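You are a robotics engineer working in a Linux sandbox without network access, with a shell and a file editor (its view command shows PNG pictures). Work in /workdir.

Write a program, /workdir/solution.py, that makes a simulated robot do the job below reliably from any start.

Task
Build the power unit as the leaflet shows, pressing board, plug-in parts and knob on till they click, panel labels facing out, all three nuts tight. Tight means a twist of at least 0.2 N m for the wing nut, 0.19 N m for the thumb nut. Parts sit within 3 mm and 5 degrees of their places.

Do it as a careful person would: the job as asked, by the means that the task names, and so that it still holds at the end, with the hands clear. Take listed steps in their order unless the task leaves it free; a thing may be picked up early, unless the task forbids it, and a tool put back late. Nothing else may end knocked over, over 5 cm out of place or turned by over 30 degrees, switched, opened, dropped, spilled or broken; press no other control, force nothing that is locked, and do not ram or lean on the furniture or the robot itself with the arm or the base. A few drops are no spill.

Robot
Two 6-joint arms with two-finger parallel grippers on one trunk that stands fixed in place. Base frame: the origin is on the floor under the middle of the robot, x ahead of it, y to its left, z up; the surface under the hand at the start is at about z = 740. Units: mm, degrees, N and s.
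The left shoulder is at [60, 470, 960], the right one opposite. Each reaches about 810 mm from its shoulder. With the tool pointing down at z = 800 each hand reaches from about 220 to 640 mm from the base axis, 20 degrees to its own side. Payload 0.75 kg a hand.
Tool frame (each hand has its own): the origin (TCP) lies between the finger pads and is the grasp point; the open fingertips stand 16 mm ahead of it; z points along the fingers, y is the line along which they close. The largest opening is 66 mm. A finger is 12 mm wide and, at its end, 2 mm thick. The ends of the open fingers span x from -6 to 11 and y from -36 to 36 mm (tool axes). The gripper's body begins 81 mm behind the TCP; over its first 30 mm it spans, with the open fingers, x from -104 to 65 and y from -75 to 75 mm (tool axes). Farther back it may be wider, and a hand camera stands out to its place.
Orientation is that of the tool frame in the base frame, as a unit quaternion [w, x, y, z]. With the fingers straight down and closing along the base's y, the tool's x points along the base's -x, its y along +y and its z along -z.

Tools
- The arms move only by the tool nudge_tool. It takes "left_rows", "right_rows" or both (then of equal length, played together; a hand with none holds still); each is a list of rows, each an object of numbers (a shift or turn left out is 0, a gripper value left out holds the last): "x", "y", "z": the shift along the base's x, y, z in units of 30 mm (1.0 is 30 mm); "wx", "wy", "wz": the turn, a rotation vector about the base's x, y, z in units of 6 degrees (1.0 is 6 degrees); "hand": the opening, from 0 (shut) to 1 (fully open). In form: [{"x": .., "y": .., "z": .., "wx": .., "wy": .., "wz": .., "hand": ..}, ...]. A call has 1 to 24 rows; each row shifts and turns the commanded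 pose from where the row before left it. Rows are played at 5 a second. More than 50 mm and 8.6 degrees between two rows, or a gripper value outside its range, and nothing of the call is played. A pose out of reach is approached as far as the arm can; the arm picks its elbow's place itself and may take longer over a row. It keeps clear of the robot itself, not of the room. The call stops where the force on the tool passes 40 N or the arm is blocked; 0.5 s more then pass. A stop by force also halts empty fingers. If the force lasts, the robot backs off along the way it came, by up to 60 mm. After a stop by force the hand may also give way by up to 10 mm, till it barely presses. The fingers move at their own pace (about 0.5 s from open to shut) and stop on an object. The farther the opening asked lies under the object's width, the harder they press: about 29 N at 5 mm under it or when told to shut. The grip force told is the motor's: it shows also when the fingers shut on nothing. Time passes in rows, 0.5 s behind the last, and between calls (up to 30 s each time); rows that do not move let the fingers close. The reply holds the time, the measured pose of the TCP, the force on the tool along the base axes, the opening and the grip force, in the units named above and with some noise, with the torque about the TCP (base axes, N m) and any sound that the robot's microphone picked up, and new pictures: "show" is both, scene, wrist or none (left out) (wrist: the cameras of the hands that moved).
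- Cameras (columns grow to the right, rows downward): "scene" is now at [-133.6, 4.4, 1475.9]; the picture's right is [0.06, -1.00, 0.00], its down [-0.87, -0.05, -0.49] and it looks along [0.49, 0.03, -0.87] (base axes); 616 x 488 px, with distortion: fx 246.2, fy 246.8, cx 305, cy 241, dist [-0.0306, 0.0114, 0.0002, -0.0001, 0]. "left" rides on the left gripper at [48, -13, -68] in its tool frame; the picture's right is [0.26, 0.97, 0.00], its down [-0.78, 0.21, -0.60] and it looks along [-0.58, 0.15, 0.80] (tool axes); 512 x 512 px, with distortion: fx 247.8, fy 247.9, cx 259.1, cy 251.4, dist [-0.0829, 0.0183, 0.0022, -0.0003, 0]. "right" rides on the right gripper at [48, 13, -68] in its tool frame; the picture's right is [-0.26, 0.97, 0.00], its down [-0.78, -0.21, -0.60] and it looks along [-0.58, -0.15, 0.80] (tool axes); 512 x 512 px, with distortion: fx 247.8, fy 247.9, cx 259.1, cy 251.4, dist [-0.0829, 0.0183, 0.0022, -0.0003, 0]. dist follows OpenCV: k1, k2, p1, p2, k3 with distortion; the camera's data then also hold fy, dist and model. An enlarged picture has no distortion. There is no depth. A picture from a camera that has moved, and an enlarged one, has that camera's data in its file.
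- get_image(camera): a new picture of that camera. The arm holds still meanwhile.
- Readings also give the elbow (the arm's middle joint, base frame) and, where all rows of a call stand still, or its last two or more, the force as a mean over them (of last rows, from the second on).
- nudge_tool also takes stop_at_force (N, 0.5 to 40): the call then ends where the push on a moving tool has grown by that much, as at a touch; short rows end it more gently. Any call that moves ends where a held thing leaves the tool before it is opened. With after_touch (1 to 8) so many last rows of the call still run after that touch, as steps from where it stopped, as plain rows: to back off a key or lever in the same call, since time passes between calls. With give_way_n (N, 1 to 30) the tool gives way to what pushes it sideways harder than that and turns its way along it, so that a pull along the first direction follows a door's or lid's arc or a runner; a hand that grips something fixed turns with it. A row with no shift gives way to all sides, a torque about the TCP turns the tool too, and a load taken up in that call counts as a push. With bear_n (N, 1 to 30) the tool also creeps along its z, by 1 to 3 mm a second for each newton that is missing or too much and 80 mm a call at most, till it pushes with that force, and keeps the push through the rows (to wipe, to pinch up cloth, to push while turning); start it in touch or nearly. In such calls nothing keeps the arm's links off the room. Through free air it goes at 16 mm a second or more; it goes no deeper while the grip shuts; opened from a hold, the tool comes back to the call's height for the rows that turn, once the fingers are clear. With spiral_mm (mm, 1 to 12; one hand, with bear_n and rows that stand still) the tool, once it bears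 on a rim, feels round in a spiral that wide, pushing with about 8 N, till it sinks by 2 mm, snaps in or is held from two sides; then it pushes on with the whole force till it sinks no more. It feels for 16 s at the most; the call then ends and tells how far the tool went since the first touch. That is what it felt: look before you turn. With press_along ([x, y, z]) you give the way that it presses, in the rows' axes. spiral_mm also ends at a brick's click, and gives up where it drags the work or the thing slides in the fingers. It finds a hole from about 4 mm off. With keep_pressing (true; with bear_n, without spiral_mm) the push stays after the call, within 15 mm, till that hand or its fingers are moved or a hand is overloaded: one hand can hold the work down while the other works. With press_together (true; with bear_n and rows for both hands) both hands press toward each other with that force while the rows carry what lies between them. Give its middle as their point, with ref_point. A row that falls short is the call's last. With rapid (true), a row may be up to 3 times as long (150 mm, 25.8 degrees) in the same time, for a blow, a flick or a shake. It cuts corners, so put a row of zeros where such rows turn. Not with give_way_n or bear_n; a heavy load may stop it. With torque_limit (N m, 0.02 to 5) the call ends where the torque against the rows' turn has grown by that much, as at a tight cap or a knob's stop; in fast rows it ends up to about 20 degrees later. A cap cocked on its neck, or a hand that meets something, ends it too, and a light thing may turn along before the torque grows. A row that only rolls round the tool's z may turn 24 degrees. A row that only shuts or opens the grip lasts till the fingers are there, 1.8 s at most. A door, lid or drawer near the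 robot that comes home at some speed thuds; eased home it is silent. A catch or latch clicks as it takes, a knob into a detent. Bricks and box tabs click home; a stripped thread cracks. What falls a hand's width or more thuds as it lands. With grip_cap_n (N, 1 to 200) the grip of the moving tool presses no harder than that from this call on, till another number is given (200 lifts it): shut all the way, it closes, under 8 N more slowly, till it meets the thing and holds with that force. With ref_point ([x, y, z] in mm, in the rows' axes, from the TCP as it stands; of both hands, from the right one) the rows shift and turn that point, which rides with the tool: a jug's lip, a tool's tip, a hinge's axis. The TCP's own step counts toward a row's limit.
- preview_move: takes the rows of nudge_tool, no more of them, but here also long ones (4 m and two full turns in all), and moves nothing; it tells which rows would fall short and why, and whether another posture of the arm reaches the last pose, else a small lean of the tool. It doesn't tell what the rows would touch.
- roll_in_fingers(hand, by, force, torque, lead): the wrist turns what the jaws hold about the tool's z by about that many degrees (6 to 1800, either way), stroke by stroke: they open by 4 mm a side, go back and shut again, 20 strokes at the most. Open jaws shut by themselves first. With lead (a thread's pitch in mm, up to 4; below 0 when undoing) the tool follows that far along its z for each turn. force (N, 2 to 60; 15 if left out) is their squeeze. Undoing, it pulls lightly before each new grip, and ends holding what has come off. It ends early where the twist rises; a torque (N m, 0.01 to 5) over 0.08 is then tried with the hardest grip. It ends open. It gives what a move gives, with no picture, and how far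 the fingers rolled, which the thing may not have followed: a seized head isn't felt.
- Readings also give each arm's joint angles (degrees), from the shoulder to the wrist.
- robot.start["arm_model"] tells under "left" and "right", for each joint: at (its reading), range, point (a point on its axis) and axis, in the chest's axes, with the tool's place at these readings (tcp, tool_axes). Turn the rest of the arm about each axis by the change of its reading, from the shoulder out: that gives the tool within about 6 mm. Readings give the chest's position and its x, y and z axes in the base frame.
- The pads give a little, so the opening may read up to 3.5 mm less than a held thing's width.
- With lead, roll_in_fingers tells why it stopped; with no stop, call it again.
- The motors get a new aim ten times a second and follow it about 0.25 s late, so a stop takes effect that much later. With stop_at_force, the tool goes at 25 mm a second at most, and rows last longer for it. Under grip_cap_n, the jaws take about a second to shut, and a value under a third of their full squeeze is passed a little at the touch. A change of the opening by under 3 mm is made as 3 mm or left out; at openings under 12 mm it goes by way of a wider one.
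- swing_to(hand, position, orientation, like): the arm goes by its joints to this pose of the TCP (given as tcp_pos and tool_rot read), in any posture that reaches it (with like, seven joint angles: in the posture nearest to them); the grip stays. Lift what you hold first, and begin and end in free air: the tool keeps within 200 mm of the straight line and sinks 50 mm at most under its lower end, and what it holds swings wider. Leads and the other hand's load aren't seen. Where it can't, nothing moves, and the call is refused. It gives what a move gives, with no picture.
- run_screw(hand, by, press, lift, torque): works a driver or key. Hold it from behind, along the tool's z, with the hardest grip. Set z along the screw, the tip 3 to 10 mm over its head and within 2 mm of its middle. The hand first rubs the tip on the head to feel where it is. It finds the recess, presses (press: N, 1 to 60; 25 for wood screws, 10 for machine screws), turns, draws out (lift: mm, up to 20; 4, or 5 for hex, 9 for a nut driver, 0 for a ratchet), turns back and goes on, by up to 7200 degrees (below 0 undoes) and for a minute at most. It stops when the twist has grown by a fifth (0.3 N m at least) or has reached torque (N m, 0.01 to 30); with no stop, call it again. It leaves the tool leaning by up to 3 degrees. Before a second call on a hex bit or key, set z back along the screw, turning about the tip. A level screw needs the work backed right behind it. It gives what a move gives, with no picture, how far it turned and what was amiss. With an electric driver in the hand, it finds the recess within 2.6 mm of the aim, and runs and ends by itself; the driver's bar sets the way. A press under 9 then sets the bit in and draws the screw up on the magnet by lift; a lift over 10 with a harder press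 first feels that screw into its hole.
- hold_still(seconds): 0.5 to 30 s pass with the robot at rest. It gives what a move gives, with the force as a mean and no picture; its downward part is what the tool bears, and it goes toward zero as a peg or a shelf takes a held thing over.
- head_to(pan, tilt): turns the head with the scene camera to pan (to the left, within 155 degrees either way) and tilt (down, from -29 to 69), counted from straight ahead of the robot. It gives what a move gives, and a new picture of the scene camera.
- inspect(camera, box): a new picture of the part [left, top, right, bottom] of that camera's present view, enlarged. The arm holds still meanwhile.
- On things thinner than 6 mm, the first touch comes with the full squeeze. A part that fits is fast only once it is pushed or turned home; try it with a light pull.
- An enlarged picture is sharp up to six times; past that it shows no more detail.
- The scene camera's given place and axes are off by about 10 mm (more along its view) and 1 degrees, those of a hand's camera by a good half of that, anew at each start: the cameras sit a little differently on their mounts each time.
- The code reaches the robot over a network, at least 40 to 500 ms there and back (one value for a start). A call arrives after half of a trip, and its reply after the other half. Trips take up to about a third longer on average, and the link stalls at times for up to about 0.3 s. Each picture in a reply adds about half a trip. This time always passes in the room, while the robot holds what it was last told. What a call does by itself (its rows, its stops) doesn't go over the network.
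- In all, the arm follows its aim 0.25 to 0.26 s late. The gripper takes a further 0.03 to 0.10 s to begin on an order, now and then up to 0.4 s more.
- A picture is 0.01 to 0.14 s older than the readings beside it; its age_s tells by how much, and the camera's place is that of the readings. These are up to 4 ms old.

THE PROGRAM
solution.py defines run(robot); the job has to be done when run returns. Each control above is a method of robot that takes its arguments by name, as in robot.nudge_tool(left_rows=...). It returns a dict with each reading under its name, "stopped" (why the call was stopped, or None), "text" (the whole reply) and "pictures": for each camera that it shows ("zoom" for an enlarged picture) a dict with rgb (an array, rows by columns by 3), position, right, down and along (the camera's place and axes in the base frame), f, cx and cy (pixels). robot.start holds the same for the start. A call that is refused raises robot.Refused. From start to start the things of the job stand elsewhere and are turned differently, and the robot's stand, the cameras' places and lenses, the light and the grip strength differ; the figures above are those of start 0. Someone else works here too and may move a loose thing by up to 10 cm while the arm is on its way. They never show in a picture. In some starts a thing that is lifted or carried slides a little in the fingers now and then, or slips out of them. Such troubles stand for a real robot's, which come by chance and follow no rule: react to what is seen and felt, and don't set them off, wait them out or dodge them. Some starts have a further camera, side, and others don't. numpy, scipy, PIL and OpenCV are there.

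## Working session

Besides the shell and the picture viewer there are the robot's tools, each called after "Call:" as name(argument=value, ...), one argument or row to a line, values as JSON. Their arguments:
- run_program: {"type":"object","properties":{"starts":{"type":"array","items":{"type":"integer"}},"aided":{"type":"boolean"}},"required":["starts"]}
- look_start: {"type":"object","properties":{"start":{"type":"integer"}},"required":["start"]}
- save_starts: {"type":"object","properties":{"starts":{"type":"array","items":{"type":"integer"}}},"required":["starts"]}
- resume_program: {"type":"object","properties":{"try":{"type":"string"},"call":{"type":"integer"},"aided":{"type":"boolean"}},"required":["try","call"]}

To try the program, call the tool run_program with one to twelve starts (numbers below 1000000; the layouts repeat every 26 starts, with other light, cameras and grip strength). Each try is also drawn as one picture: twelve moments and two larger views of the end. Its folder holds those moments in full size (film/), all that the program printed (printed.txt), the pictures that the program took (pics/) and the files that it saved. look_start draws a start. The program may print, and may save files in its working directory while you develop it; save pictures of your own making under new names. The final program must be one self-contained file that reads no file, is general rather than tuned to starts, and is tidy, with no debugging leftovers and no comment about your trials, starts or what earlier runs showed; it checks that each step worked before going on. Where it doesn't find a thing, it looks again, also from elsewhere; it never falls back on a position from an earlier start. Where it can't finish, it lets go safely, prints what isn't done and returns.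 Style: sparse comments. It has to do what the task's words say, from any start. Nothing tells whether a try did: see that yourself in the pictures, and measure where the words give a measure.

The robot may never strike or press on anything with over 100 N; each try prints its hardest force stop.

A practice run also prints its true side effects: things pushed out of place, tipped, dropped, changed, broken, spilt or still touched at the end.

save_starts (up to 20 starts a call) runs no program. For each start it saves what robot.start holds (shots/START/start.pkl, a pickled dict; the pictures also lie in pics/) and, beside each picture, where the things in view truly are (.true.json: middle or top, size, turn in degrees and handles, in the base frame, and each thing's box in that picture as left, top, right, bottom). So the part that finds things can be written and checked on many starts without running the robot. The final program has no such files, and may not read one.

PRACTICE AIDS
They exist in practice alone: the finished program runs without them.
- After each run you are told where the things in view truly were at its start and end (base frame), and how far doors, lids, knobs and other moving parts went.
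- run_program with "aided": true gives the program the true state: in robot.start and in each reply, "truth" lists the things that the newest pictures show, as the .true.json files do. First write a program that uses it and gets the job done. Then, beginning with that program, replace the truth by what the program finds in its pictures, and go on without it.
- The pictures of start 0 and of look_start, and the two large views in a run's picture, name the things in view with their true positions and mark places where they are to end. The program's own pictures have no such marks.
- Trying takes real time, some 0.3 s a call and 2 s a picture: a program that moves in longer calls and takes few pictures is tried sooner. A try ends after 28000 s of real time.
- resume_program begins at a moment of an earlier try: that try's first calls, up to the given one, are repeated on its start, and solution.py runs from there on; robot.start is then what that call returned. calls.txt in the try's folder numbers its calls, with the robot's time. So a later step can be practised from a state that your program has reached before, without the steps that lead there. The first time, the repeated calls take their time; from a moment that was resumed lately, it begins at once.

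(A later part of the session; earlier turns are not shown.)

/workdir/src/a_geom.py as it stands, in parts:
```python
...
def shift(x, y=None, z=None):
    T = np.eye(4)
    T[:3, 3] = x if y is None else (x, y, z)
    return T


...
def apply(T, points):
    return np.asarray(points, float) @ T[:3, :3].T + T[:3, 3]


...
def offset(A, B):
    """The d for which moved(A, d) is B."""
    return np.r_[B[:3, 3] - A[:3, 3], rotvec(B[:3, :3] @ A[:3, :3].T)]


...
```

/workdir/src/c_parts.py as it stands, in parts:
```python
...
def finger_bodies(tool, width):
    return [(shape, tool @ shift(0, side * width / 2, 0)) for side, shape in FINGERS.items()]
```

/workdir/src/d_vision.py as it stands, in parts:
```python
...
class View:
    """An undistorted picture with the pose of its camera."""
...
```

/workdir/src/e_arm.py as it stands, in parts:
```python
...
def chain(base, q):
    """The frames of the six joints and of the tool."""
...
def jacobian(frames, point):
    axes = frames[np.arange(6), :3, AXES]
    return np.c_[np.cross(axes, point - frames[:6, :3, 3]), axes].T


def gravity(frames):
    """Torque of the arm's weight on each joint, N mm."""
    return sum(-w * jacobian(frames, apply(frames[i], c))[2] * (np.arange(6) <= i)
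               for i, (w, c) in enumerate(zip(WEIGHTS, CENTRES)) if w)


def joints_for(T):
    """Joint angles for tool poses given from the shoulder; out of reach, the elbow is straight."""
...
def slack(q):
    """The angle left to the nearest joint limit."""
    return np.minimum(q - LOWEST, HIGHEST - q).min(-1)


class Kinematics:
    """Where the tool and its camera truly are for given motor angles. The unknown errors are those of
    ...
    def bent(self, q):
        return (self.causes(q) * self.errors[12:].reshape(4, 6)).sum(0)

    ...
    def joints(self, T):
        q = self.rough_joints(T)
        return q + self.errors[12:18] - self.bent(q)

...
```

```bash
cd /workdir && cat dev/k11.py dev/f2.py dev/kin0.py solution.py; ls runs/010_start18 runs/013_start18; ls pics
```

```text
exec(open('/workdir/dev/env.py').read())
for s in map(int,sys.argv[1:]):
    out,W,mount=pickle.load(open(f'dev/K{s}.pkl','rb'));K=Kinematics('left',mount)
    t0=time.time();sift=cv2.SIFT_create(700,contrastThreshold=.02);F=[];Q=[joints_for(inv(K.shoulder)@o[3]) for o in out]
    v=out[0][0];Y,X=np.mgrid[0:512:4,0:512:4];m=cast(v.hand,v.pose[:3,3],v.rays(np.c_[X.ravel(),Y.ravel()]))[3].reshape(128,128)<0
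    mask=cv2.resize(cv2.erode(m.astype(np.uint8),np.ones((7,7))),(512,512))
    for o in out:
        v=o[0];kp,d=sift.detectAndCompute(cv2.cvtColor(v.rgb,cv2.COLOR_RGB2GRAY),mask);p=np.array([k.pt for k in kp])-.25
        F.append((unit(np.c_[(p-v.c)/v.f,np.ones(len(p))]),np.sqrt(d/d.sum(1,keepdims=True))))
    M=[]
    for i in range(len(F)):
        for j in range(i):
            S=F[i][1]@F[j][1].T;b=S.argmax(1);a=np.arange(len(b));top=np.partition(S,-2,axis=1)[:,-2:]
            ok=(1-top[:,1]<.5*(1-top[:,0]))&(S.argmax(0)[b]==a)
            M+=[(i,j,*F[i][0][x],*F[j][0][y]) for x,y in zip(a[ok],b[ok])]
    M=np.array(M);I,Jx=M[:,:2].T.astype(int);print(len(M),time.time()-t0)
    for scale in np.array([6,4,2,1,.5,.3,.2,.15,.15,.15])*DEG:
        C=[K.camera(q) for q in Q];T=np.array([c[0] for c in C]);D=np.array([c[1] for c in C])
        a=np.einsum('nij,nj->ni',T[I,:3,:3],M[:,2:5]);b=np.einsum('nij,nj->ni',T[Jx,:3,:3],M[:,5:]);t=T[Jx,:3,3]-T[I,:3,3]
        n=np.cross(a,b);ta,bt=np.cross(t,a),np.cross(b,t);sz=np.sqrt((ta**2).sum(1)+(bt**2).sum(1)+1)[:,None];e=(n*t).sum(1)/sz[:,0]
        dt=n-e[:,None]*(np.cross(a,ta)+np.cross(bt,b))/sz
        A=(np.einsum('ni,nij->nj',np.c_[-dt,np.cross(a,bt)],D[I])+np.einsum('ni,nij->nj',np.c_[dt,np.cross(b,ta)],D[Jx]))/sz*K.SPREAD
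        w=.1/scale**2/(1+(e/scale)**2)**2
        K.errors-=K.SPREAD*np.linalg.solve((A*w[:,None]).T@A+np.eye(36),A.T@(w*e)+K.errors/K.SPREAD)
    print('inl',np.mean(abs(e)<.3*DEG),np.median(abs(e))/DEG,time.time()-t0);print((K.errors/np.where(K.SPREAD<.1,DEG,1)*np.where(K.SPREAD<1e-4,1000,1)).reshape(6,6))
    for n in W:
        d=np.array([offset(W[n],K.camera(q)[0]@inv(o[0].pose)@o[5].pose) for q,o in zip(Q,out) if o[4]==n and o[5].score>.7])*[1,1,1,57.3,57.3,57.3];print(n,np.median(d,0),1.5*np.median(abs(d-np.median(d,0)),0))
__name__='x';exec(open('/workdir/dev/f1.py').read())
sets,poses=pickle.load(open('dev/F.pkl','rb'))
P.update(so=.40,kb=.17,si=.11)
def bundle(P,keys,free,widths,sig):
    P0=dict(P)
    for width in widths:
        n=len(free);N=n+6*len(keys);H=np.zeros((N,N));g=np.zeros(N);sc=[];cache={}
        sg=np.array([sig.get(k,.1 if k[0] in 'ks' else 1) for k in free]);H[:n,:n]=np.diag(1/sg**2);g[:n]=np.array([P0[k]-P[k] for k in free])/sg**2
        for i,k in enumerate(keys):
            s=slice(n+6*i,n+6*i+6);T=poses[k];pr=spread(3.5,3.5,.5,.5);H[s,s]+=pr;g[s]+=pr@offset(T,np.eye(4))
            for v in sets[k]:
                if v.w not in cache: cache[v.w]=finger(P,v.w),[finger({**P,f:P[f]+.001},v.w) for f in free]
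                sh,alt=cache[v.w];o=Outline(v,sh,T,(),900)
                pitch=1 if width<9 else 2
                e,st,J=o.match(T,int(width/pitch+1),pitch,.7*width);A=np.zeros((len(e),N));A[:,s]=J;v.blurred={}
                for j,a in enumerate(alt):
                    dp=((a.a-sh.a)[o.edge]*(1-o.along[:,None])+(a.b-sh.b)[o.edge]*o.along[:,None])/.001
                    A[:,j]=((dp@T[:3,:3].T)*J[:,:3]).sum(1)
                w=o.weight*st/(1+(e/(.5*width))**2)**2*2/width**2
                H+=(A*w[:,None]).T@A;g+=A.T@(w*e);sc.append(np.sqrt(w@e**2/w.sum()))
        d=np.linalg.solve(H,g)
        for j,k in enumerate(free): P[k]+=d[j]
        for i,k in enumerate(keys): poses[k]=moved(poses[k],d[n+6*i:n+6*i+6])
        print(width,np.mean(sc).round(2),', '.join(f'{k}={P[k]:.3f}' for k in free))
    print(np.sqrt(np.diag(np.linalg.inv(H)))[:n+6]*np.r_[np.ones(n+3),57,57,57])
keys=[k for k in sets if len(sets[k])>1]
for k in keys:
    v=sets[k][-1];poses[k]=fit(v,finger(P,v.w),np.eye(4),spread(5,5,.3,.3),search=12,catch=4).pose
bundle(P,keys,list(P),(20,14,10,6,4,3,2,2),dict(xa=.1))
for k in sets:
    if k not in keys: v=sets[k][-1];poses[k]=fit(v,finger(P,v.w),np.eye(4),spread(5,5,.5,.5),search=14,catch=4).pose;v.blurred={}
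bundle(P,list(sets),list(P),(4,3,2,2),dict(xa=.1))
d=np.array([offset(sets[k][0].pose,inv(T)@sets[k][0].pose) for k,T in poses.items()])*[1,1,1,57.3,57.3,57.3];print(d[:12],d.mean(0),d.std(0))
pickle.dump((P,poses),open('dev/F2.pkl','wb'))
k=('start18','left')
save('c1',grid([draw(v,[(finger(P,v.w),poses[k])],g=.5) for v in sets[k][2:4]+sets[k][6:8]+sets[k][10:12]],3))
import numpy as np
from scipy.spatial.transform import Rotation as Ro
def rv(v): return Ro.from_rotvec(v).as_matrix()
def quat(R):
    x,y,z,w=Ro.from_matrix(R).as_quat(); return [float(w),float(x),float(y),float(z)]
def rot(q): return Ro.from_quat([q[1],q[2],q[3],q[0]]).as_matrix()
def fk(m,q,chest=(0,0,960.)):
    R=np.eye(3);t=np.zeros(3)
    for i in (0,1,3,4,5,6):
        a=np.array(m['axis'][i]);a=a/np.linalg.norm(a);p=np.array(m['point'][i])
        Ri=rv(a*np.radians(q[i]-m['at'][i]))
        t=t+R@(p-Ri@p);R=R@Ri
    return R@np.array(m['tool_axes']).T, R@np.array(m['tcp'])+t+chest
SH={'left':np.array([60.,470,960]),'right':np.array([60.,-470,960])}
def rx(a): c,s=np.cos(a),np.sin(a); return np.array([[1,0,0],[0,c,-s],[0,s,c]])
def ry(a): c,s=np.cos(a),np.sin(a); return np.array([[c,0,s],[0,1,0],[-s,0,c]])
def rz(a): c,s=np.cos(a),np.sin(a); return np.array([[c,-s,0],[s,c,0],[0,0,1]])
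LINK=[np.zeros(3),np.array([59.55,0,300]),np.array([0,0,200.]),np.array([0,0,100.]),np.array([0,0,104.75]),np.array([0,0,95.])]
def FK(h,q,jac=False):
    R=np.eye(3);p=SH[h].copy();A=[];P=[]
    for i,(f,k) in enumerate(((rz,2),(ry,1),(ry,1),(rz,2),(ry,1),(rz,2))):
        A.append(R[:,k]);P.append(p);R=R@f(q[i]);p=p+R@LINK[i]
    if jac: return R,p,np.array([np.r_[np.cross(a,p-o),a] for a,o in zip(A,P)]).T
    return R,p
def IK(h,R,p):
    w=p-199.75*R[:,2]-SH[h]
    q0=np.arctan2(w[1],w[0]);r=np.hypot(w[0],w[1]);d=np.linalg.norm(w)
    a=np.hypot(59.55,300);b=300;o=np.arctan2(59.55,300)
    c=(d*d-a*a-b*b)/(2*a*b)
    if abs(c)>1: return None
    e=np.arccos(c);q1=np.arctan2(r,w[2])-np.arctan2(b*np.sin(e),a+b*np.cos(e))-o;q2=e+o
    M=(rz(q0)@ry(q1+q2)).T@R
    q4=np.arccos(M[2,2]);q3=np.arctan2(M[1,2],M[0,2]);q5=np.arctan2(M[2,1],-M[2,0])
    return np.array([q0,q1,q2,q3,q4,q5])
LO=np.radians([-175,-104,12,-175,-105,-175]);HI=np.radians([175,70,178,175,126,175])
def ok(q): return q is not None and (q>LO+.03).all() and (q<HI-.03).all() and q[4]>.15
class Arm:
    def __init__(s,robot,h):
        s.robot=robot;s.h=h;r=s.r=robot.start
        s.R=rot(r[h+'_tool_rot']);s.p=np.array(r[h+'_tcp_pos'])
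        c=r['pictures'][h]
        s.Rc=s.R.T@np.array([c['right'],c['down'],c['along']]).T;s.pc=s.R.T@(c['position']-s.p)
    def swing(s,R,p):
        s.r=s.robot.swing_to(hand=s.h,position=list(map(float,p)),orientation=quat(R));s.R=R;s.p=np.array(p,float)
    def play(s,poses,**kw):
        for k in range(0,len(poses),24):
            rows=[]
            for R,p in poses[k:k+24]:
                d=(p-s.p)/30;w=np.degrees(Ro.from_matrix(R@s.R.T).as_rotvec())/6
                rows.append(dict(zip(('x','y','z','wx','wy','wz'),map(float,np.r_[d,w]))));s.R,s.p=R,p
            s.r=s.robot.nudge_tool(**{s.h+'_rows':rows},**kw)
            if s.r['stopped']: print('STOP',s.r['stopped']);break
        return s.r
    def jmove(s,R,p):
        a=IK(s.h,s.R,s.p);b=IK(s.h,R,p)
        n=int(max(np.linalg.norm(p-s.p)/30,np.degrees(np.abs(b-a)).sum()/8,1))+1
        out=[]
        for i in range(1,n+1):
            Ri,pi=FK(s.h,a+(b-a)*i/n);out.append((Ri,pi))
        return s.play(out)
    def view(s,P,roll,dist,row=.0,tilt0=0):
        for tilt in np.radians(np.arange(tilt0,70,5)):
            az=np.arctan2(*(np.array(P)-SH[s.h])[1::-1])
            for _ in range(3):
                R=rz(az)@ry(np.pi-tilt)@rz(roll)
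                d=np.array([0,row,1.]);d/=np.linalg.norm(d)
                p=np.array(P)-R@(s.pc+s.Rc@d*dist)
                az=np.arctan2(*(p-SH[s.h])[1::-1])
            if ok(IK(s.h,R,p)): return R,p
import sys; sys.path.insert(0,'/workdir/dev')
from kin0 import *
import pickle
def run(robot):
    L=Arm(robot,'left');Rr=Arm(robot,'right')
    D=np.diag([-1.,1,-1])
    Rr.swing(D,[350,-350,1000]);L.swing(D,[480,250,900])
    log=[]
    def rec(tag,r=None):
        r=r or L.r;log.append((tag,{k:v for k,v in r.items() if k not in('pictures','truth','text')},(L.R,L.p)))
    def jc(q,tag,n=1): 
        a=IK('left',L.R,L.p);L.play([FK('left',a+(q-a)*i/n) for i in range(1,n+1)]);rec(tag)
    q0=IK('left',L.R,L.p)
    d=np.radians([1,3,2,2,2,3])
    for k in range(7): jc(q0-d,'x',3);jc(q0,'same',5)
    for k in range(6): jc(q0+1e-4*(k%2),'tiny')
    for k in range(12): jc(q0-d,'x',3);jc(q0+np.radians([0,0,0,0,0,.1*k]),'roll',5)
    for k in range(12): jc(q0-d,'x',3);jc(q0+np.radians([.03*k,0,0,0,0,0]),'waist',5)
    for k in range(20): jc(q0+np.radians([0,0,0,0,0,2*k]),'roll2')
    pickle.dump(log,open('log.pkl','wb'))
runs/010_start18:
calls.txt
film
film.png
log.pkl
pics
printed.txt
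solution.py

runs/013_start18:
calls.txt
film
film.png
log.pkl
pics
printed.txt
solution.py
a.png
b.png
c.png
c1.png
leaf.png
leaf2.png
leaf_s.png
m0.png
```

View /workdir/pics/leaf.png

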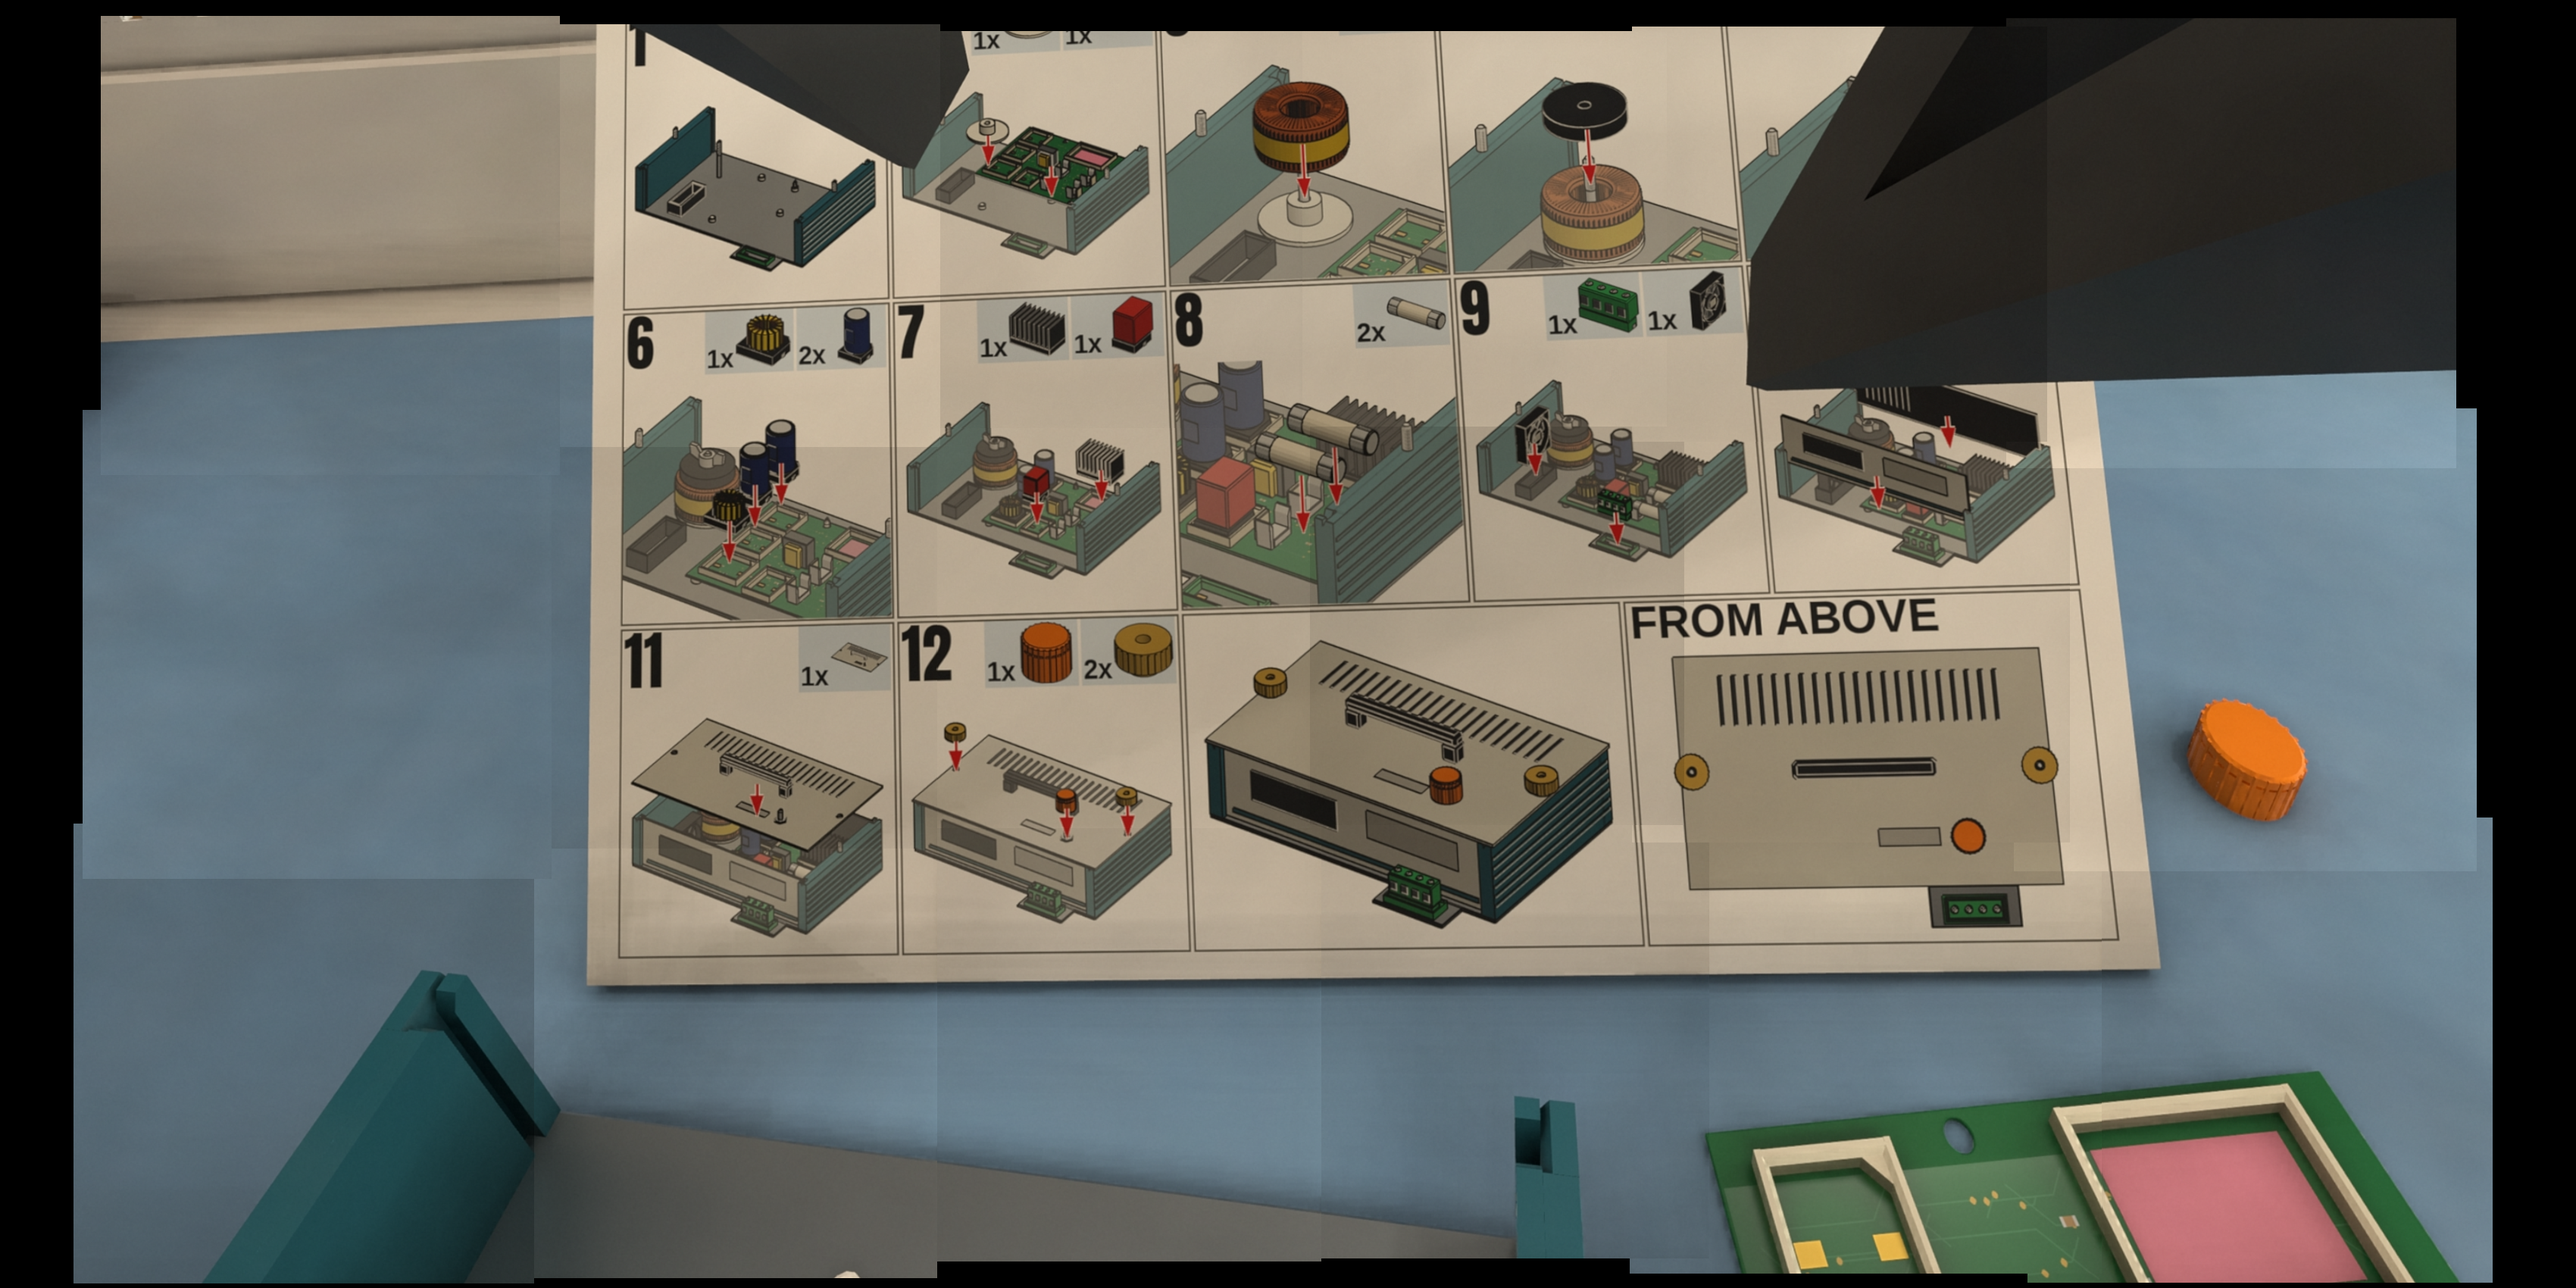

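Call:
look_start(
  start=18,
)

```text
time: 0.0
left_tcp_pos: [316.8, 156.2, 1052.4]
left_tool_rot: [-0.005, 0.002, 1.0, 0.007]
left_ft_force: [-0.6, 0.5, -0.6]
left_wrist_torque: [-0.01, -0.04, 0.05]
left_width: 66.0
left_grasp_force: 0.1
left_joint angles: [50.7, 9.7, 0.0, 79.1, 0.0, 92.2, 50.4]
left_elbow: [128.9, 386.0, 1246.0]
right_tcp_pos: [314.9, -159.2, 1064.0]
right_tool_rot: [-0.004, -0.002, 1.0, -0.005]
right_ft_force: [0.5, 1.0, 0.4]
right_wrist_torque: [-0.02, -0.01, 0.02]
right_width: 66.0
right_grasp_force: 0.1
right_joint angles: [50.6, 8.9, 0.0, 78.0, 0.1, 94.0, 50.3]
right_elbow: [127.0, -388.9, 1247.0]
chest position: [0.1, -0.0, 960.2]
chest axes: [[1.0, -0.0002, 0.0], [0.0002, 1.0, 0.0], [0.0, 0.0, 1.0]]
head pan, tilt: [14.5, 56.7]
pictures: runs/014_start18/pics/000_scene.png, runs/014_start18/pics/000_right.png, runs/014_start18/pics/000_left.png, runs/014_start18/pics/000_side.png
```

View /workdir/runs/014_start18/pics/000_scene.png

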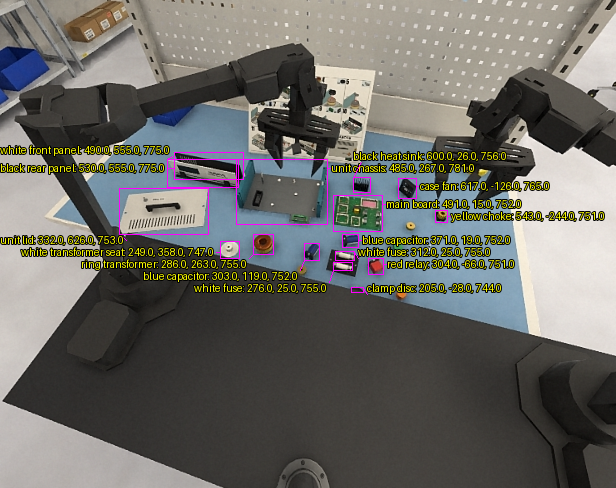

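```bash
cd /workdir && cat dev/l1.py && cat runs/010_start18/solution.py && python3 -c "
import json
d=json.load(open('shots/18/pics/000_scene.true.json'))
print({k:v for k,v in d.items() if k!='things'})
for t in d['things']: print(t)
"
```

```text
exec(open('/workdir/dev/env.py').read())
ims=[]
for s in map(int,sys.argv[1:]):
    r=pickle.load(open(f'shots/{s}/start.pkl','rb'));v=View(r['pictures']['scene'])
    im=ortho([v],[rz(-90*DEG)],-850,550,120,920,745,k=.45,step=100,g=.9)
    for y in(470,-470): cv2.circle(im,(int((850-y)*.45),int((920-60)*.45)),int(580*.45),(255,255,0),1)
    ims.append(lab(im,f'      start {s}'))
save('c1',grid(ims,3))
import sys; sys.path.insert(0,'/workdir/dev')
from kin0 import *
import pickle
def run(robot):
    T={}
    for t in robot.start['truth']: T[t['name']+('2' if t['name'] in T else '')]=np.array(t['centre'])
    L=Arm(robot,'left');Rr=Arm(robot,'right')
    D=np.diag([-1.,1,-1])
    Rr.swing(D,[350,-350,1000]);L.swing(D,[400,300,1000])
    log=[];rng=np.random.default_rng(1)
    def shot(a,tag,boxes):
        r=robot.hold_still(seconds=.5)
        pics=[robot.get_image(camera=a.h)['pictures'][a.h]]+[robot.inspect(camera=a.h,box=b)['pictures']['zoom'] for b in boxes]
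        log.append((tag,a.h,{k:v for k,v in r.items() if k not in('pictures','truth')},pics,(a.R,a.p)))
    c=T['unit chassis'].copy();c[2]=760;n=0
    for roll in np.r_[np.linspace(-160,160,20),np.linspace(160,-160,20)]:
        tgt=c if n%4 else T['unit lid'] if n%8 else T['main board'];n+=1
        for _ in range(30):
            v=L.view(tgt+rng.normal(0,15,3),np.radians(roll),rng.uniform(190,330),rng.uniform(-.6,-.3),rng.choice([0,0,0,-15,20,35]))
            if v is None: continue
            R=rv(rng.normal(0,.15,3)*(n%3==0))@v[0]
            if v[1][2]>870 and v[1][0]>270 and ok(IK('left',R,v[1])):
                L.jmove(R,v[1]);shot(L,'cal',[]);break
    L.jmove(D,np.array([380,100,950.]))
    R=rz(np.radians(65))@ry(np.radians(118))
    Rr.jmove(R,np.array([340,-130,1000.]))
    for a in (0,90,180,-90):
        Rl=rz(np.radians(-a-20))@D
        if not ok(IK('left',Rl,np.array([380,100,950.]))): continue
        L.jmove(Rl,np.array([380,100,950.]));shot(Rr,'grip',[[150,130,370,350]])
    Rr.jmove(D,np.array([380,-300,950.]));L.jmove(rz(.5)@D,T['unit lid']+[0,0,130.])
    for w in (.1,.5,1):
        robot.nudge_tool(left_rows=[{'hand':w}],right_rows=[{'hand':w}])
        shot(L,'fing',[[130,130,390,390]]);shot(Rr,'fing',[[130,130,390,390]])
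    pickle.dump(log,open('log.pkl','wb'))
{'time_s': 0.0}
{'name': 'unit chassis', 'centre': [485.0, 267.0, 781.0], 'size': [264.0, 192.0, 83.0], 'yaw': -83.0, 'tilt': 0, 'foot_top_z': [740.0, 823.0], 'box': [236, 159, 327, 224]}
{'name': 'white transformer seat', 'centre': [249.0, 358.0, 747.0], 'size': [54.0, 54.0, 15.0], 'yaw': 154.0, 'tilt': 0, 'foot_top_z': [740.0, 755.0], 'box': [220, 241, 239, 258]}
{'name': 'ring transformer', 'centre': [286.0, 263.0, 755.0], 'size': [54.0, 54.0, 30.0], 'yaw': -88.0, 'tilt': 0, 'foot_top_z': [740.0, 770.0], 'box': [253, 234, 273, 254]}
{'name': 'clamp disc', 'centre': [205.0, -28.0, 744.0], 'size': [46.0, 46.0, 9.0], 'yaw': 129.0, 'tilt': 0, 'foot_top_z': [740.0, 749.0], 'box': [351, 287, 363, 292]}
{'name': 'case fan', 'centre': [617.0, -126.0, 765.0], 'size': [15.0, 50.0, 50.0], 'yaw': 140.0, 'tilt': 0, 'foot_top_z': [740.0, 790.0], 'box': [398, 178, 416, 198]}
{'name': 'white front panel', 'centre': [490.0, 555.0, 775.0], 'size': [248.0, 2.0, 61.0], 'yaw': -90.0, 'tilt': 0, 'foot_top_z': [744.0, 805.0], 'box': [167, 159, 238, 187]}
{'name': 'black rear panel', 'centre': [530.0, 555.0, 775.0], 'size': [248.0, 2.0, 61.0], 'yaw': -90.0, 'tilt': 0, 'foot_top_z': [744.0, 805.0], 'box': [174, 152, 243, 179]}
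{'name': 'unit lid', 'centre': [332.0, 626.0, 753.0], 'size': [268.0, 164.0, 26.0], 'yaw': 112.0, 'tilt': 0, 'foot_top_z': [740.0, 766.0], 'box': [119, 188, 208, 234]}
{'name': 'main board', 'centre': [491.0, 15.0, 752.0], 'size': [150.0, 124.0, 24.0], 'yaw': -84.0, 'tilt': 0, 'foot_top_z': [740.0, 764.0], 'box': [333, 195, 382, 231]}
{'name': 'blue capacitor', 'centre': [303.0, 119.0, 752.0], 'size': [26.0, 26.0, 43.0], 'yaw': -13.0, 'tilt': 92, 'foot_top_z': [739.0, 766.0], 'box': [304, 243, 319, 260]}
{'name': 'blue capacitor', 'centre': [371.0, 19.0, 752.0], 'size': [26.0, 26.0, 43.0], 'yaw': -64.0, 'tilt': 92, 'foot_top_z': [739.0, 766.0], 'box': [342, 234, 358, 247]}
{'name': 'yellow choke', 'centre': [543.0, -244.0, 751.0], 'size': [32.0, 28.0, 21.0], 'yaw': -172.0, 'tilt': 0, 'foot_top_z': [740.0, 761.0], 'box': [435, 210, 447, 222]}
{'name': 'red relay', 'centre': [304.0, -66.0, 751.0], 'size': [22.0, 30.0, 32.0], 'yaw': -142.0, 'tilt': 91, 'foot_top_z': [739.0, 762.0], 'box': [368, 258, 383, 274]}
{'name': 'black heat sink', 'centre': [600.0, 26.0, 756.0], 'size': [50.0, 30.0, 32.0], 'yaw': -86.0, 'tilt': 0, 'foot_top_z': [740.0, 772.0], 'box': [353, 177, 370, 192]}
{'name': 'white fuse', 'centre': [276.0, 25.0, 755.0], 'size': [51.0, 14.0, 14.0], 'yaw': -90.0, 'tilt': 9, 'foot_top_z': [747.0, 763.0], 'box': [333, 262, 352, 270]}
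{'name': 'white fuse', 'centre': [312.0, 25.0, 755.0], 'size': [51.0, 14.0, 14.0], 'yaw': -90.0, 'tilt': 9, 'foot_top_z': [747.0, 763.0], 'box': [335, 251, 354, 260]}
```

```bash
cd /workdir && cat > src/f_motion.py <<'EOF'


# ---------------------------------------------------------------- moving an arm with soft, sticky joints

STIFFNESS = np.array([43, 265, 227, 78, 37, 10.4]) * 1000
SAG = np.array([0, 0.133, 0.11, 0, 0, 0]) * DEG / 1000
PLAY = np.array([0.12, 0.0, 0.3, 0.2, 0.15, 0.22]) * DEG
OPENING = 66.0
DOWN = ry(np.pi)


class Trouble(Exception):
    """A step did not go as planned."""


class Arm:
    def __init__(self, robot, side):
        self.robot, self.side, self.shoulder = robot, side, shift(SHOULDERS[side])
        reply = robot.get_image(camera=side)
        self.heard = ""
        self.note(reply)
        self.lens = inv(self.nominal(self.q)) @ View(reply["pictures"][side]).read
        self.kin = Kinematics(side, self.lens)
        self.aim = self.q + self.lead(self.q, 0)
        self.goal = self.q

    def nominal(self, q):
        return chain(self.shoulder, q)[-1]

    def note(self, reply):
        T = shift(reply[self.side + "_tcp_pos"])
        T[:3, :3] = Rotation.from_quat(np.roll(reply[self.side + "_tool_rot"], -1)).as_matrix()
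        self.reply, self.q = reply, joints_for(inv(self.shoulder) @ T)
        self.width = reply[self.side + "_width"]
        self.force = np.array(reply[self.side + "_ft_force"])
        self.heard += reply["text"].lower()

    @property
    def tool(self):
        return self.kin.tool(self.q)

    def lead(self, q, way):
        """How far the aim lies ahead of joints that move this way."""
        torque = gravity(chain(self.shoulder, q))
        return way * (PLAY + (0, 0.1 * DEG / 1000 * max(torque[1], 2000), 0, 0, 0, 0)) - SAG * torque

    def play(self, path, width=None, free=True, push=None, **options):
        """Lead the joints through the path, a row each. `push` gives a force for each row."""
        rows, last, T = [], self.q if free else self.goal, self.nominal(self.aim)
        rest = self.lead(last, 0)
        way = np.clip((self.aim - last - rest) / (self.lead(last, 1) - rest), -1, 1)
        for i, q in enumerate(path):
            way = np.clip(way + (q - last) / (0.03 * DEG), -1, 1)
            self.aim = q + self.lead(q, way)
            if push is not None:
                frames = chain(self.kin.base, q + self.kin.bent(q))
                self.aim += push[i] @ jacobian(frames, apply(frames[-1], (0, 0, TIP)))[:3] / STIFFNESS
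            last, before, T = q, T, self.nominal(self.aim)
            step = offset(before, T) / np.repeat((30, 6 * DEG), 3)
            rows.append(dict(zip(("x", "y", "z", "wx", "wy", "wz"), step.tolist())))
        if width is not None:
            rows[0]["hand"] = float(np.clip(width / OPENING, 0, 1))
        self.goal = last
        for i in range(0, len(rows), 24):
            self.note(self.robot.nudge_tool(**{self.side + "_rows": rows[i:i + 24]}, **options))
            if self.reply["stopped"]:
                self.aim, self.goal = self.q + self.lead(self.q, 0), self.q
                return self.reply["stopped"]
        if free:
            self.aim = self.q + self.lead(self.q, way)

    def paced(self, path, speed=40.0):
        """The dense joint path in rows of at most `speed` mm, easing in and out."""
        path = np.array(path)
        poses = [self.nominal(q) for q in path]
        steps = np.array([offset(a, b) for a, b in zip(poses, poses[1:])])
        length = np.r_[0, np.cumsum(np.maximum(norm(steps[:, :3], axis=1) / speed, norm(steps[:, 3:], axis=1) / (7.4 * DEG)))]
        n = int(length[-1] + 1) + (length[-1] > 0.5)
        pace = np.minimum(np.minimum(np.arange(n), np.arange(n)[::-1]) + 0.5, 1)
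        at = np.cumsum(pace) / pace.sum() * length[-1]
        return np.array([np.interp(at, length, joint) for joint in path.T]).T

    def picture(self, box=None):
        if box is None:
            picture = self.robot.get_image(camera=self.side)["pictures"][self.side]
        else:
            picture = self.robot.inspect(camera=self.side, box=[int(b) for b in box])["pictures"]["zoom"]
        view = View(picture)
        view.arm, view.width = self, self.width
        view.q = joints_for(inv(self.shoulder) @ view.read @ inv(self.lens))
        return self.locate(view)

    def locate(self, view):
        view.tool = self.kin.tool(view.q)
        view.pose, view.hand = view.tool @ self.kin.eye, finger_bodies(view.tool, view.width)
        return view
EOF
cat > dev/v1.py <<'EOF'
exec(open('/workdir/dev/env.py').read())
# x, y, z, heading, tilt forward, lean sideways
SURVEY={'left':[(330,130,1020,0,0,0),(440,110,980,-15,10,0),(330,0,930,-60,-15,20),(300,60,940,-170,-20,0),(430,200,960,160,-15,-15),
  (330,250,940,70,-10,25),(450,330,1040,0,-10,0),(300,400,930,-60,10,-25),(430,480,960,150,-25,0),(330,520,1000,0,0,20),(420,700,1000,-20,-15,0),(330,860,950,-90,0,0),(300,650,960,90,-10,-20)],
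 'right':[(330,-130,1020,0,0,0),(440,-110,980,15,10,0),(330,0,930,60,-15,-20),(300,-60,940,170,-20,0),(430,-200,960,-160,-15,15),
  (330,-250,940,-70,-10,-25),(450,-330,1040,0,-10,0),(300,-400,930,60,10,25),(430,-480,960,140,-25,0),(330,-480,1000,0,0,-20)]}
def spose(x,y,z,h,t,l): return shift(x,y,z)@rz(h*DEG)@ry(-t*DEG)@rx(l*DEG)@DOWN
if __name__=='__main__':
  for s,L in SURVEY.items():
    for p in L:
        T=spose(*p);q=joints_for(inv(shift(SHOULDERS[s]))@T);print(s,p,q/DEG,round(slack(q)/DEG))
EOF
python3 dev/v1.py; python3 - <<'EOF'
import pickle
r=pickle.load(open('/workdir/shots/18/start.pkl','rb'));print(r['text'][:1500]);print({k:v for k,v in r['pictures']['left'].items() if k!='rgb'})
EOF
```

```text
left (330, 130, 1020, 0, 0, 0) [-51.55  14.87  77.98   0.    87.15 -51.55] 35
left (440, 110, 980, -15, 10, 0) [-45.37  28.11  65.68   5.16  77.61 -31.1 ] 40
left (330, 0, 930, -60, -15, 20) [-66.71  64.5   11.23  21.01 119.78   3.98] -13
left (300, 60, 940, -170, -20, 0) [-67.73  22.28  84.64  20.84  69.94  95.59] 46
left (430, 200, 960, 160, -15, -15) [-44.63  16.31  90.12  21.51  67.77 146.18] 26
left (330, 250, 940, 70, -10, 25) [-31.35  16.71  95.2  -13.74  91.3  -96.6 ] 31
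left (450, 330, 1040, 0, -10, 0) [-18.25  17.56  70.78  -3.18 101.15 -18.6 ] 21
left (300, 400, 930, -60, 10, -25) [ -0.11  -3.63 124.71 -20.89  77.57  70.03] 40
left (430, 480, 960, 150, -25, 0) [   9.97   -5.96  120.28  -21.41   48.06 -128.09] 36
left (330, 520, 1000, 0, 0, 20) [ -3.88 -14.82 119.8   20.48  77.26  -8.84] 45
left (420, 700, 1000, -20, -15, 0) [27.46 20.68 74.43 11.04 95.07 47.45] 27
left (330, 860, 950, -90, 0, 0) [ 55.3   24.81  76.26  -0.    78.93 145.3 ] 27
left (300, 650, 960, 90, -10, -20) [ 51.08 -11.46 125.25 -24.43  63.02 -30.08] 40
right (330, -130, 1020, 0, 0, 0) [51.55 14.87 77.98 -0.   87.15 51.55] 35
right (440, -110, 980, 15, 10, 0) [45.37 28.11 65.68 -5.16 77.61 31.1 ] 40
right (330, 0, 930, 60, -15, -20) [ 66.71  64.5   11.23 -21.01 119.78  -3.98] -13
right (300, -60, 940, 170, -20, 0) [ 67.73  22.28  84.64 -20.84  69.94 -95.59] 46
right (430, -200, 960, -160, -15, 15) [  44.63   16.31   90.12  -21.51   67.77 -146.18] 26
right (330, -250, 940, -70, -10, -25) [31.35 16.71 95.2  13.74 91.3  96.6 ] 31
right (450, -330, 1040, 0, -10, 0) [ 18.25  17.56  70.78   3.18 101.15  18.6 ] 21
right (300, -400, 930, 60, 10, 25) [  0.11  -3.63 124.71  20.89  77.57 -70.03] 40
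right (430, -480, 960, 140, -25, 0) [   8.25   -4.69  118.86  -23.9    51.11 -119.02] 39
right (330, -480, 1000, 0, 0, -20) [ 12.19 -13.76 118.8  -19.85  79.97  16.54] 42
time: 0.0
left_tcp_pos: [316.8, 156.2, 1052.4]
left_tool_rot: [-0.005, 0.002, 1.0, 0.007]
left_ft_force: [-0.6, 0.5, -0.6]
left_wrist_torque: [-0.01, -0.04, 0.05]
left_width: 66.0
left_grasp_force: 0.1
left_joint angles: [50.7, 9.7, 0.0, 79.1, 0.0, 92.2, 50.4]
left_elbow: [128.9, 386.0, 1246.0]
right_tcp_pos: [314.9, -159.2, 1064.0]
right_tool_rot: [-0.004, -0.002, 1.0, -0.005]
right_ft_force: [0.5, 1.0, 0.4]
right_wrist_torque: [-0.02, -0.01, 0.02]
right_width: 66.0
right_grasp_force: 0.1
right_joint angles: [50.6, 8.9, 0.0, 78.0, 0.1, 94.0, 50.3]
right_elbow: [127.0, -388.9, 1247.0]
chest position: [0.1, -0.0, 960.2]
chest axes: [[1.0, -0.0002, 0.0], [0.0002, 1.0, 0.0], [0.0, 0.0, 1.0]]
head pan, tilt: [14.5, 56.7]
{'position': array([ 270.1,  143.2, 1120.9]), 'right': array([-0.2521,  0.9675,  0.0165]), 'down': array([0.7832, 0.1941, 0.5906]), 'along': array([ 0.5682,  0.1617, -0.8068]), 'f': 247.8, 'cx': 259.1, 'cy': 251.4, 'fy': 247.9, 'dist': array([-0.0829,  0.0183,  0.0022, -0.0003,  0.    ]), 'model': 'radial', 'age_s': 0.041}
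```

```bash
cd /workdir && cat > dev/v1.py <<'EOF'
exec(open('/workdir/dev/env.py').read())
# x, y, z, heading, tilt forward, lean sideways
LOOKOUTS=[(330,130,1020,0,0,0),(450,100,990,-15,10,0),(330,90,930,-60,-15,25),(300,40,940,-170,-20,0),(440,-20,950,130,-40,0),(430,220,960,160,-10,-25),
  (330,250,940,70,-10,30),(450,330,1040,0,-10,0),(300,400,930,-60,10,-25),(430,480,960,150,-25,0),(320,500,1000,0,0,20),(420,700,1000,-20,-15,0),(330,820,950,-90,0,0),(300,620,960,90,-10,-20)]
def spose(side,x,y,z,h,t,l):
    s=1 if side=='left' else -1
    return shift(x,s*y,z)@rz(s*h*DEG)@ry(-t*DEG)@rx(s*l*DEG)@DOWN
if __name__=='__main__':
    for p in LOOKOUTS:
        T=spose('left',*p);q=joints_for(inv(shift(SHOULDERS['left']))@T);print(p,q/DEG,round(slack(q)/DEG))
EOF
python3 dev/v1.py
cat > solution.py <<'EOF'
exec(open('/workdir/dev/v1.py').read().split("if __name__")[0])
def run(robot):
    A={s:Arm(robot,s) for s in SHOULDERS};log=[]
    def go(a,T,w=None):
        s=a.play(a.paced(np.linspace(a.q,a.kin.joints(T),20)),w)
        if s: print('STOP',s)
    go(A['left'],spose('left',320,500,1000,0,0,0))
    for side,n in (('right',11),('left',14)):
        a=A[side]
        for i,p in enumerate(LOOKOUTS[:n]):
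            T=spose(side,*p);go(a,T,(66,66,40,66,15)[i%5]);v=a.picture()
            log.append(dict(side=side,jpg=cv2.imencode('.png',v.rgb)[1],f=v.f,c=v.c,read=v.read,q=v.q,width=v.width,lens=a.lens,err=offset(T,a.tool),qr=a.q,t=a.reply['time']))
    pickle.dump(log,open('log.pkl','wb'))
EOF
```

```text
(330, 130, 1020, 0, 0, 0) [-51.55  14.87  77.98   0.    87.15 -51.55] 35
(450, 100, 990, -15, 10, 0) [-45.36  31.46  58.17   5.09  81.74 -30.71] 34
(330, 90, 930, -60, -15, 25) [-64.54  34.83  68.15  23.8   93.66  -3.18] 28
(300, 40, 940, -170, -20, 0) [-68.65  25.83  78.92  20.61  72.28  95.53] 42
(440, -20, 950, 130, -40, 0) [-52.78  30.62  75.81   3.23  33.65 175.18] -3
(430, 220, 960, 160, -10, -25) [-45.64  19.78  86.45  27.35  77.87 145.32] 27
(330, 250, 940, 70, -10, 30) [-31.13  19.97  91.79 -14.22  96.45 -96.48] 26
(450, 330, 1040, 0, -10, 0) [-18.25  17.56  70.78  -3.18 101.15 -18.6 ] 21
(300, 400, 930, -60, 10, -25) [ -0.11  -3.63 124.71 -20.89  77.57  70.03] 40
(430, 480, 960, 150, -25, 0) [   9.97   -5.96  120.28  -21.41   48.06 -128.09] 36
(320, 500, 1000, 0, 0, 20) [ -8.38 -16.32 121.18  20.17  78.88 -12.97] 43
(420, 700, 1000, -20, -15, 0) [27.46 20.68 74.43 11.04 95.07 47.45] 27
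(330, 820, 950, -90, 0, 0) [ 52.35  18.52  86.11  -0.    75.37 142.35] 30
(300, 620, 960, 90, -10, -20) [ 46.76 -15.79 129.37 -24.23  61.57 -34.24] 36
```

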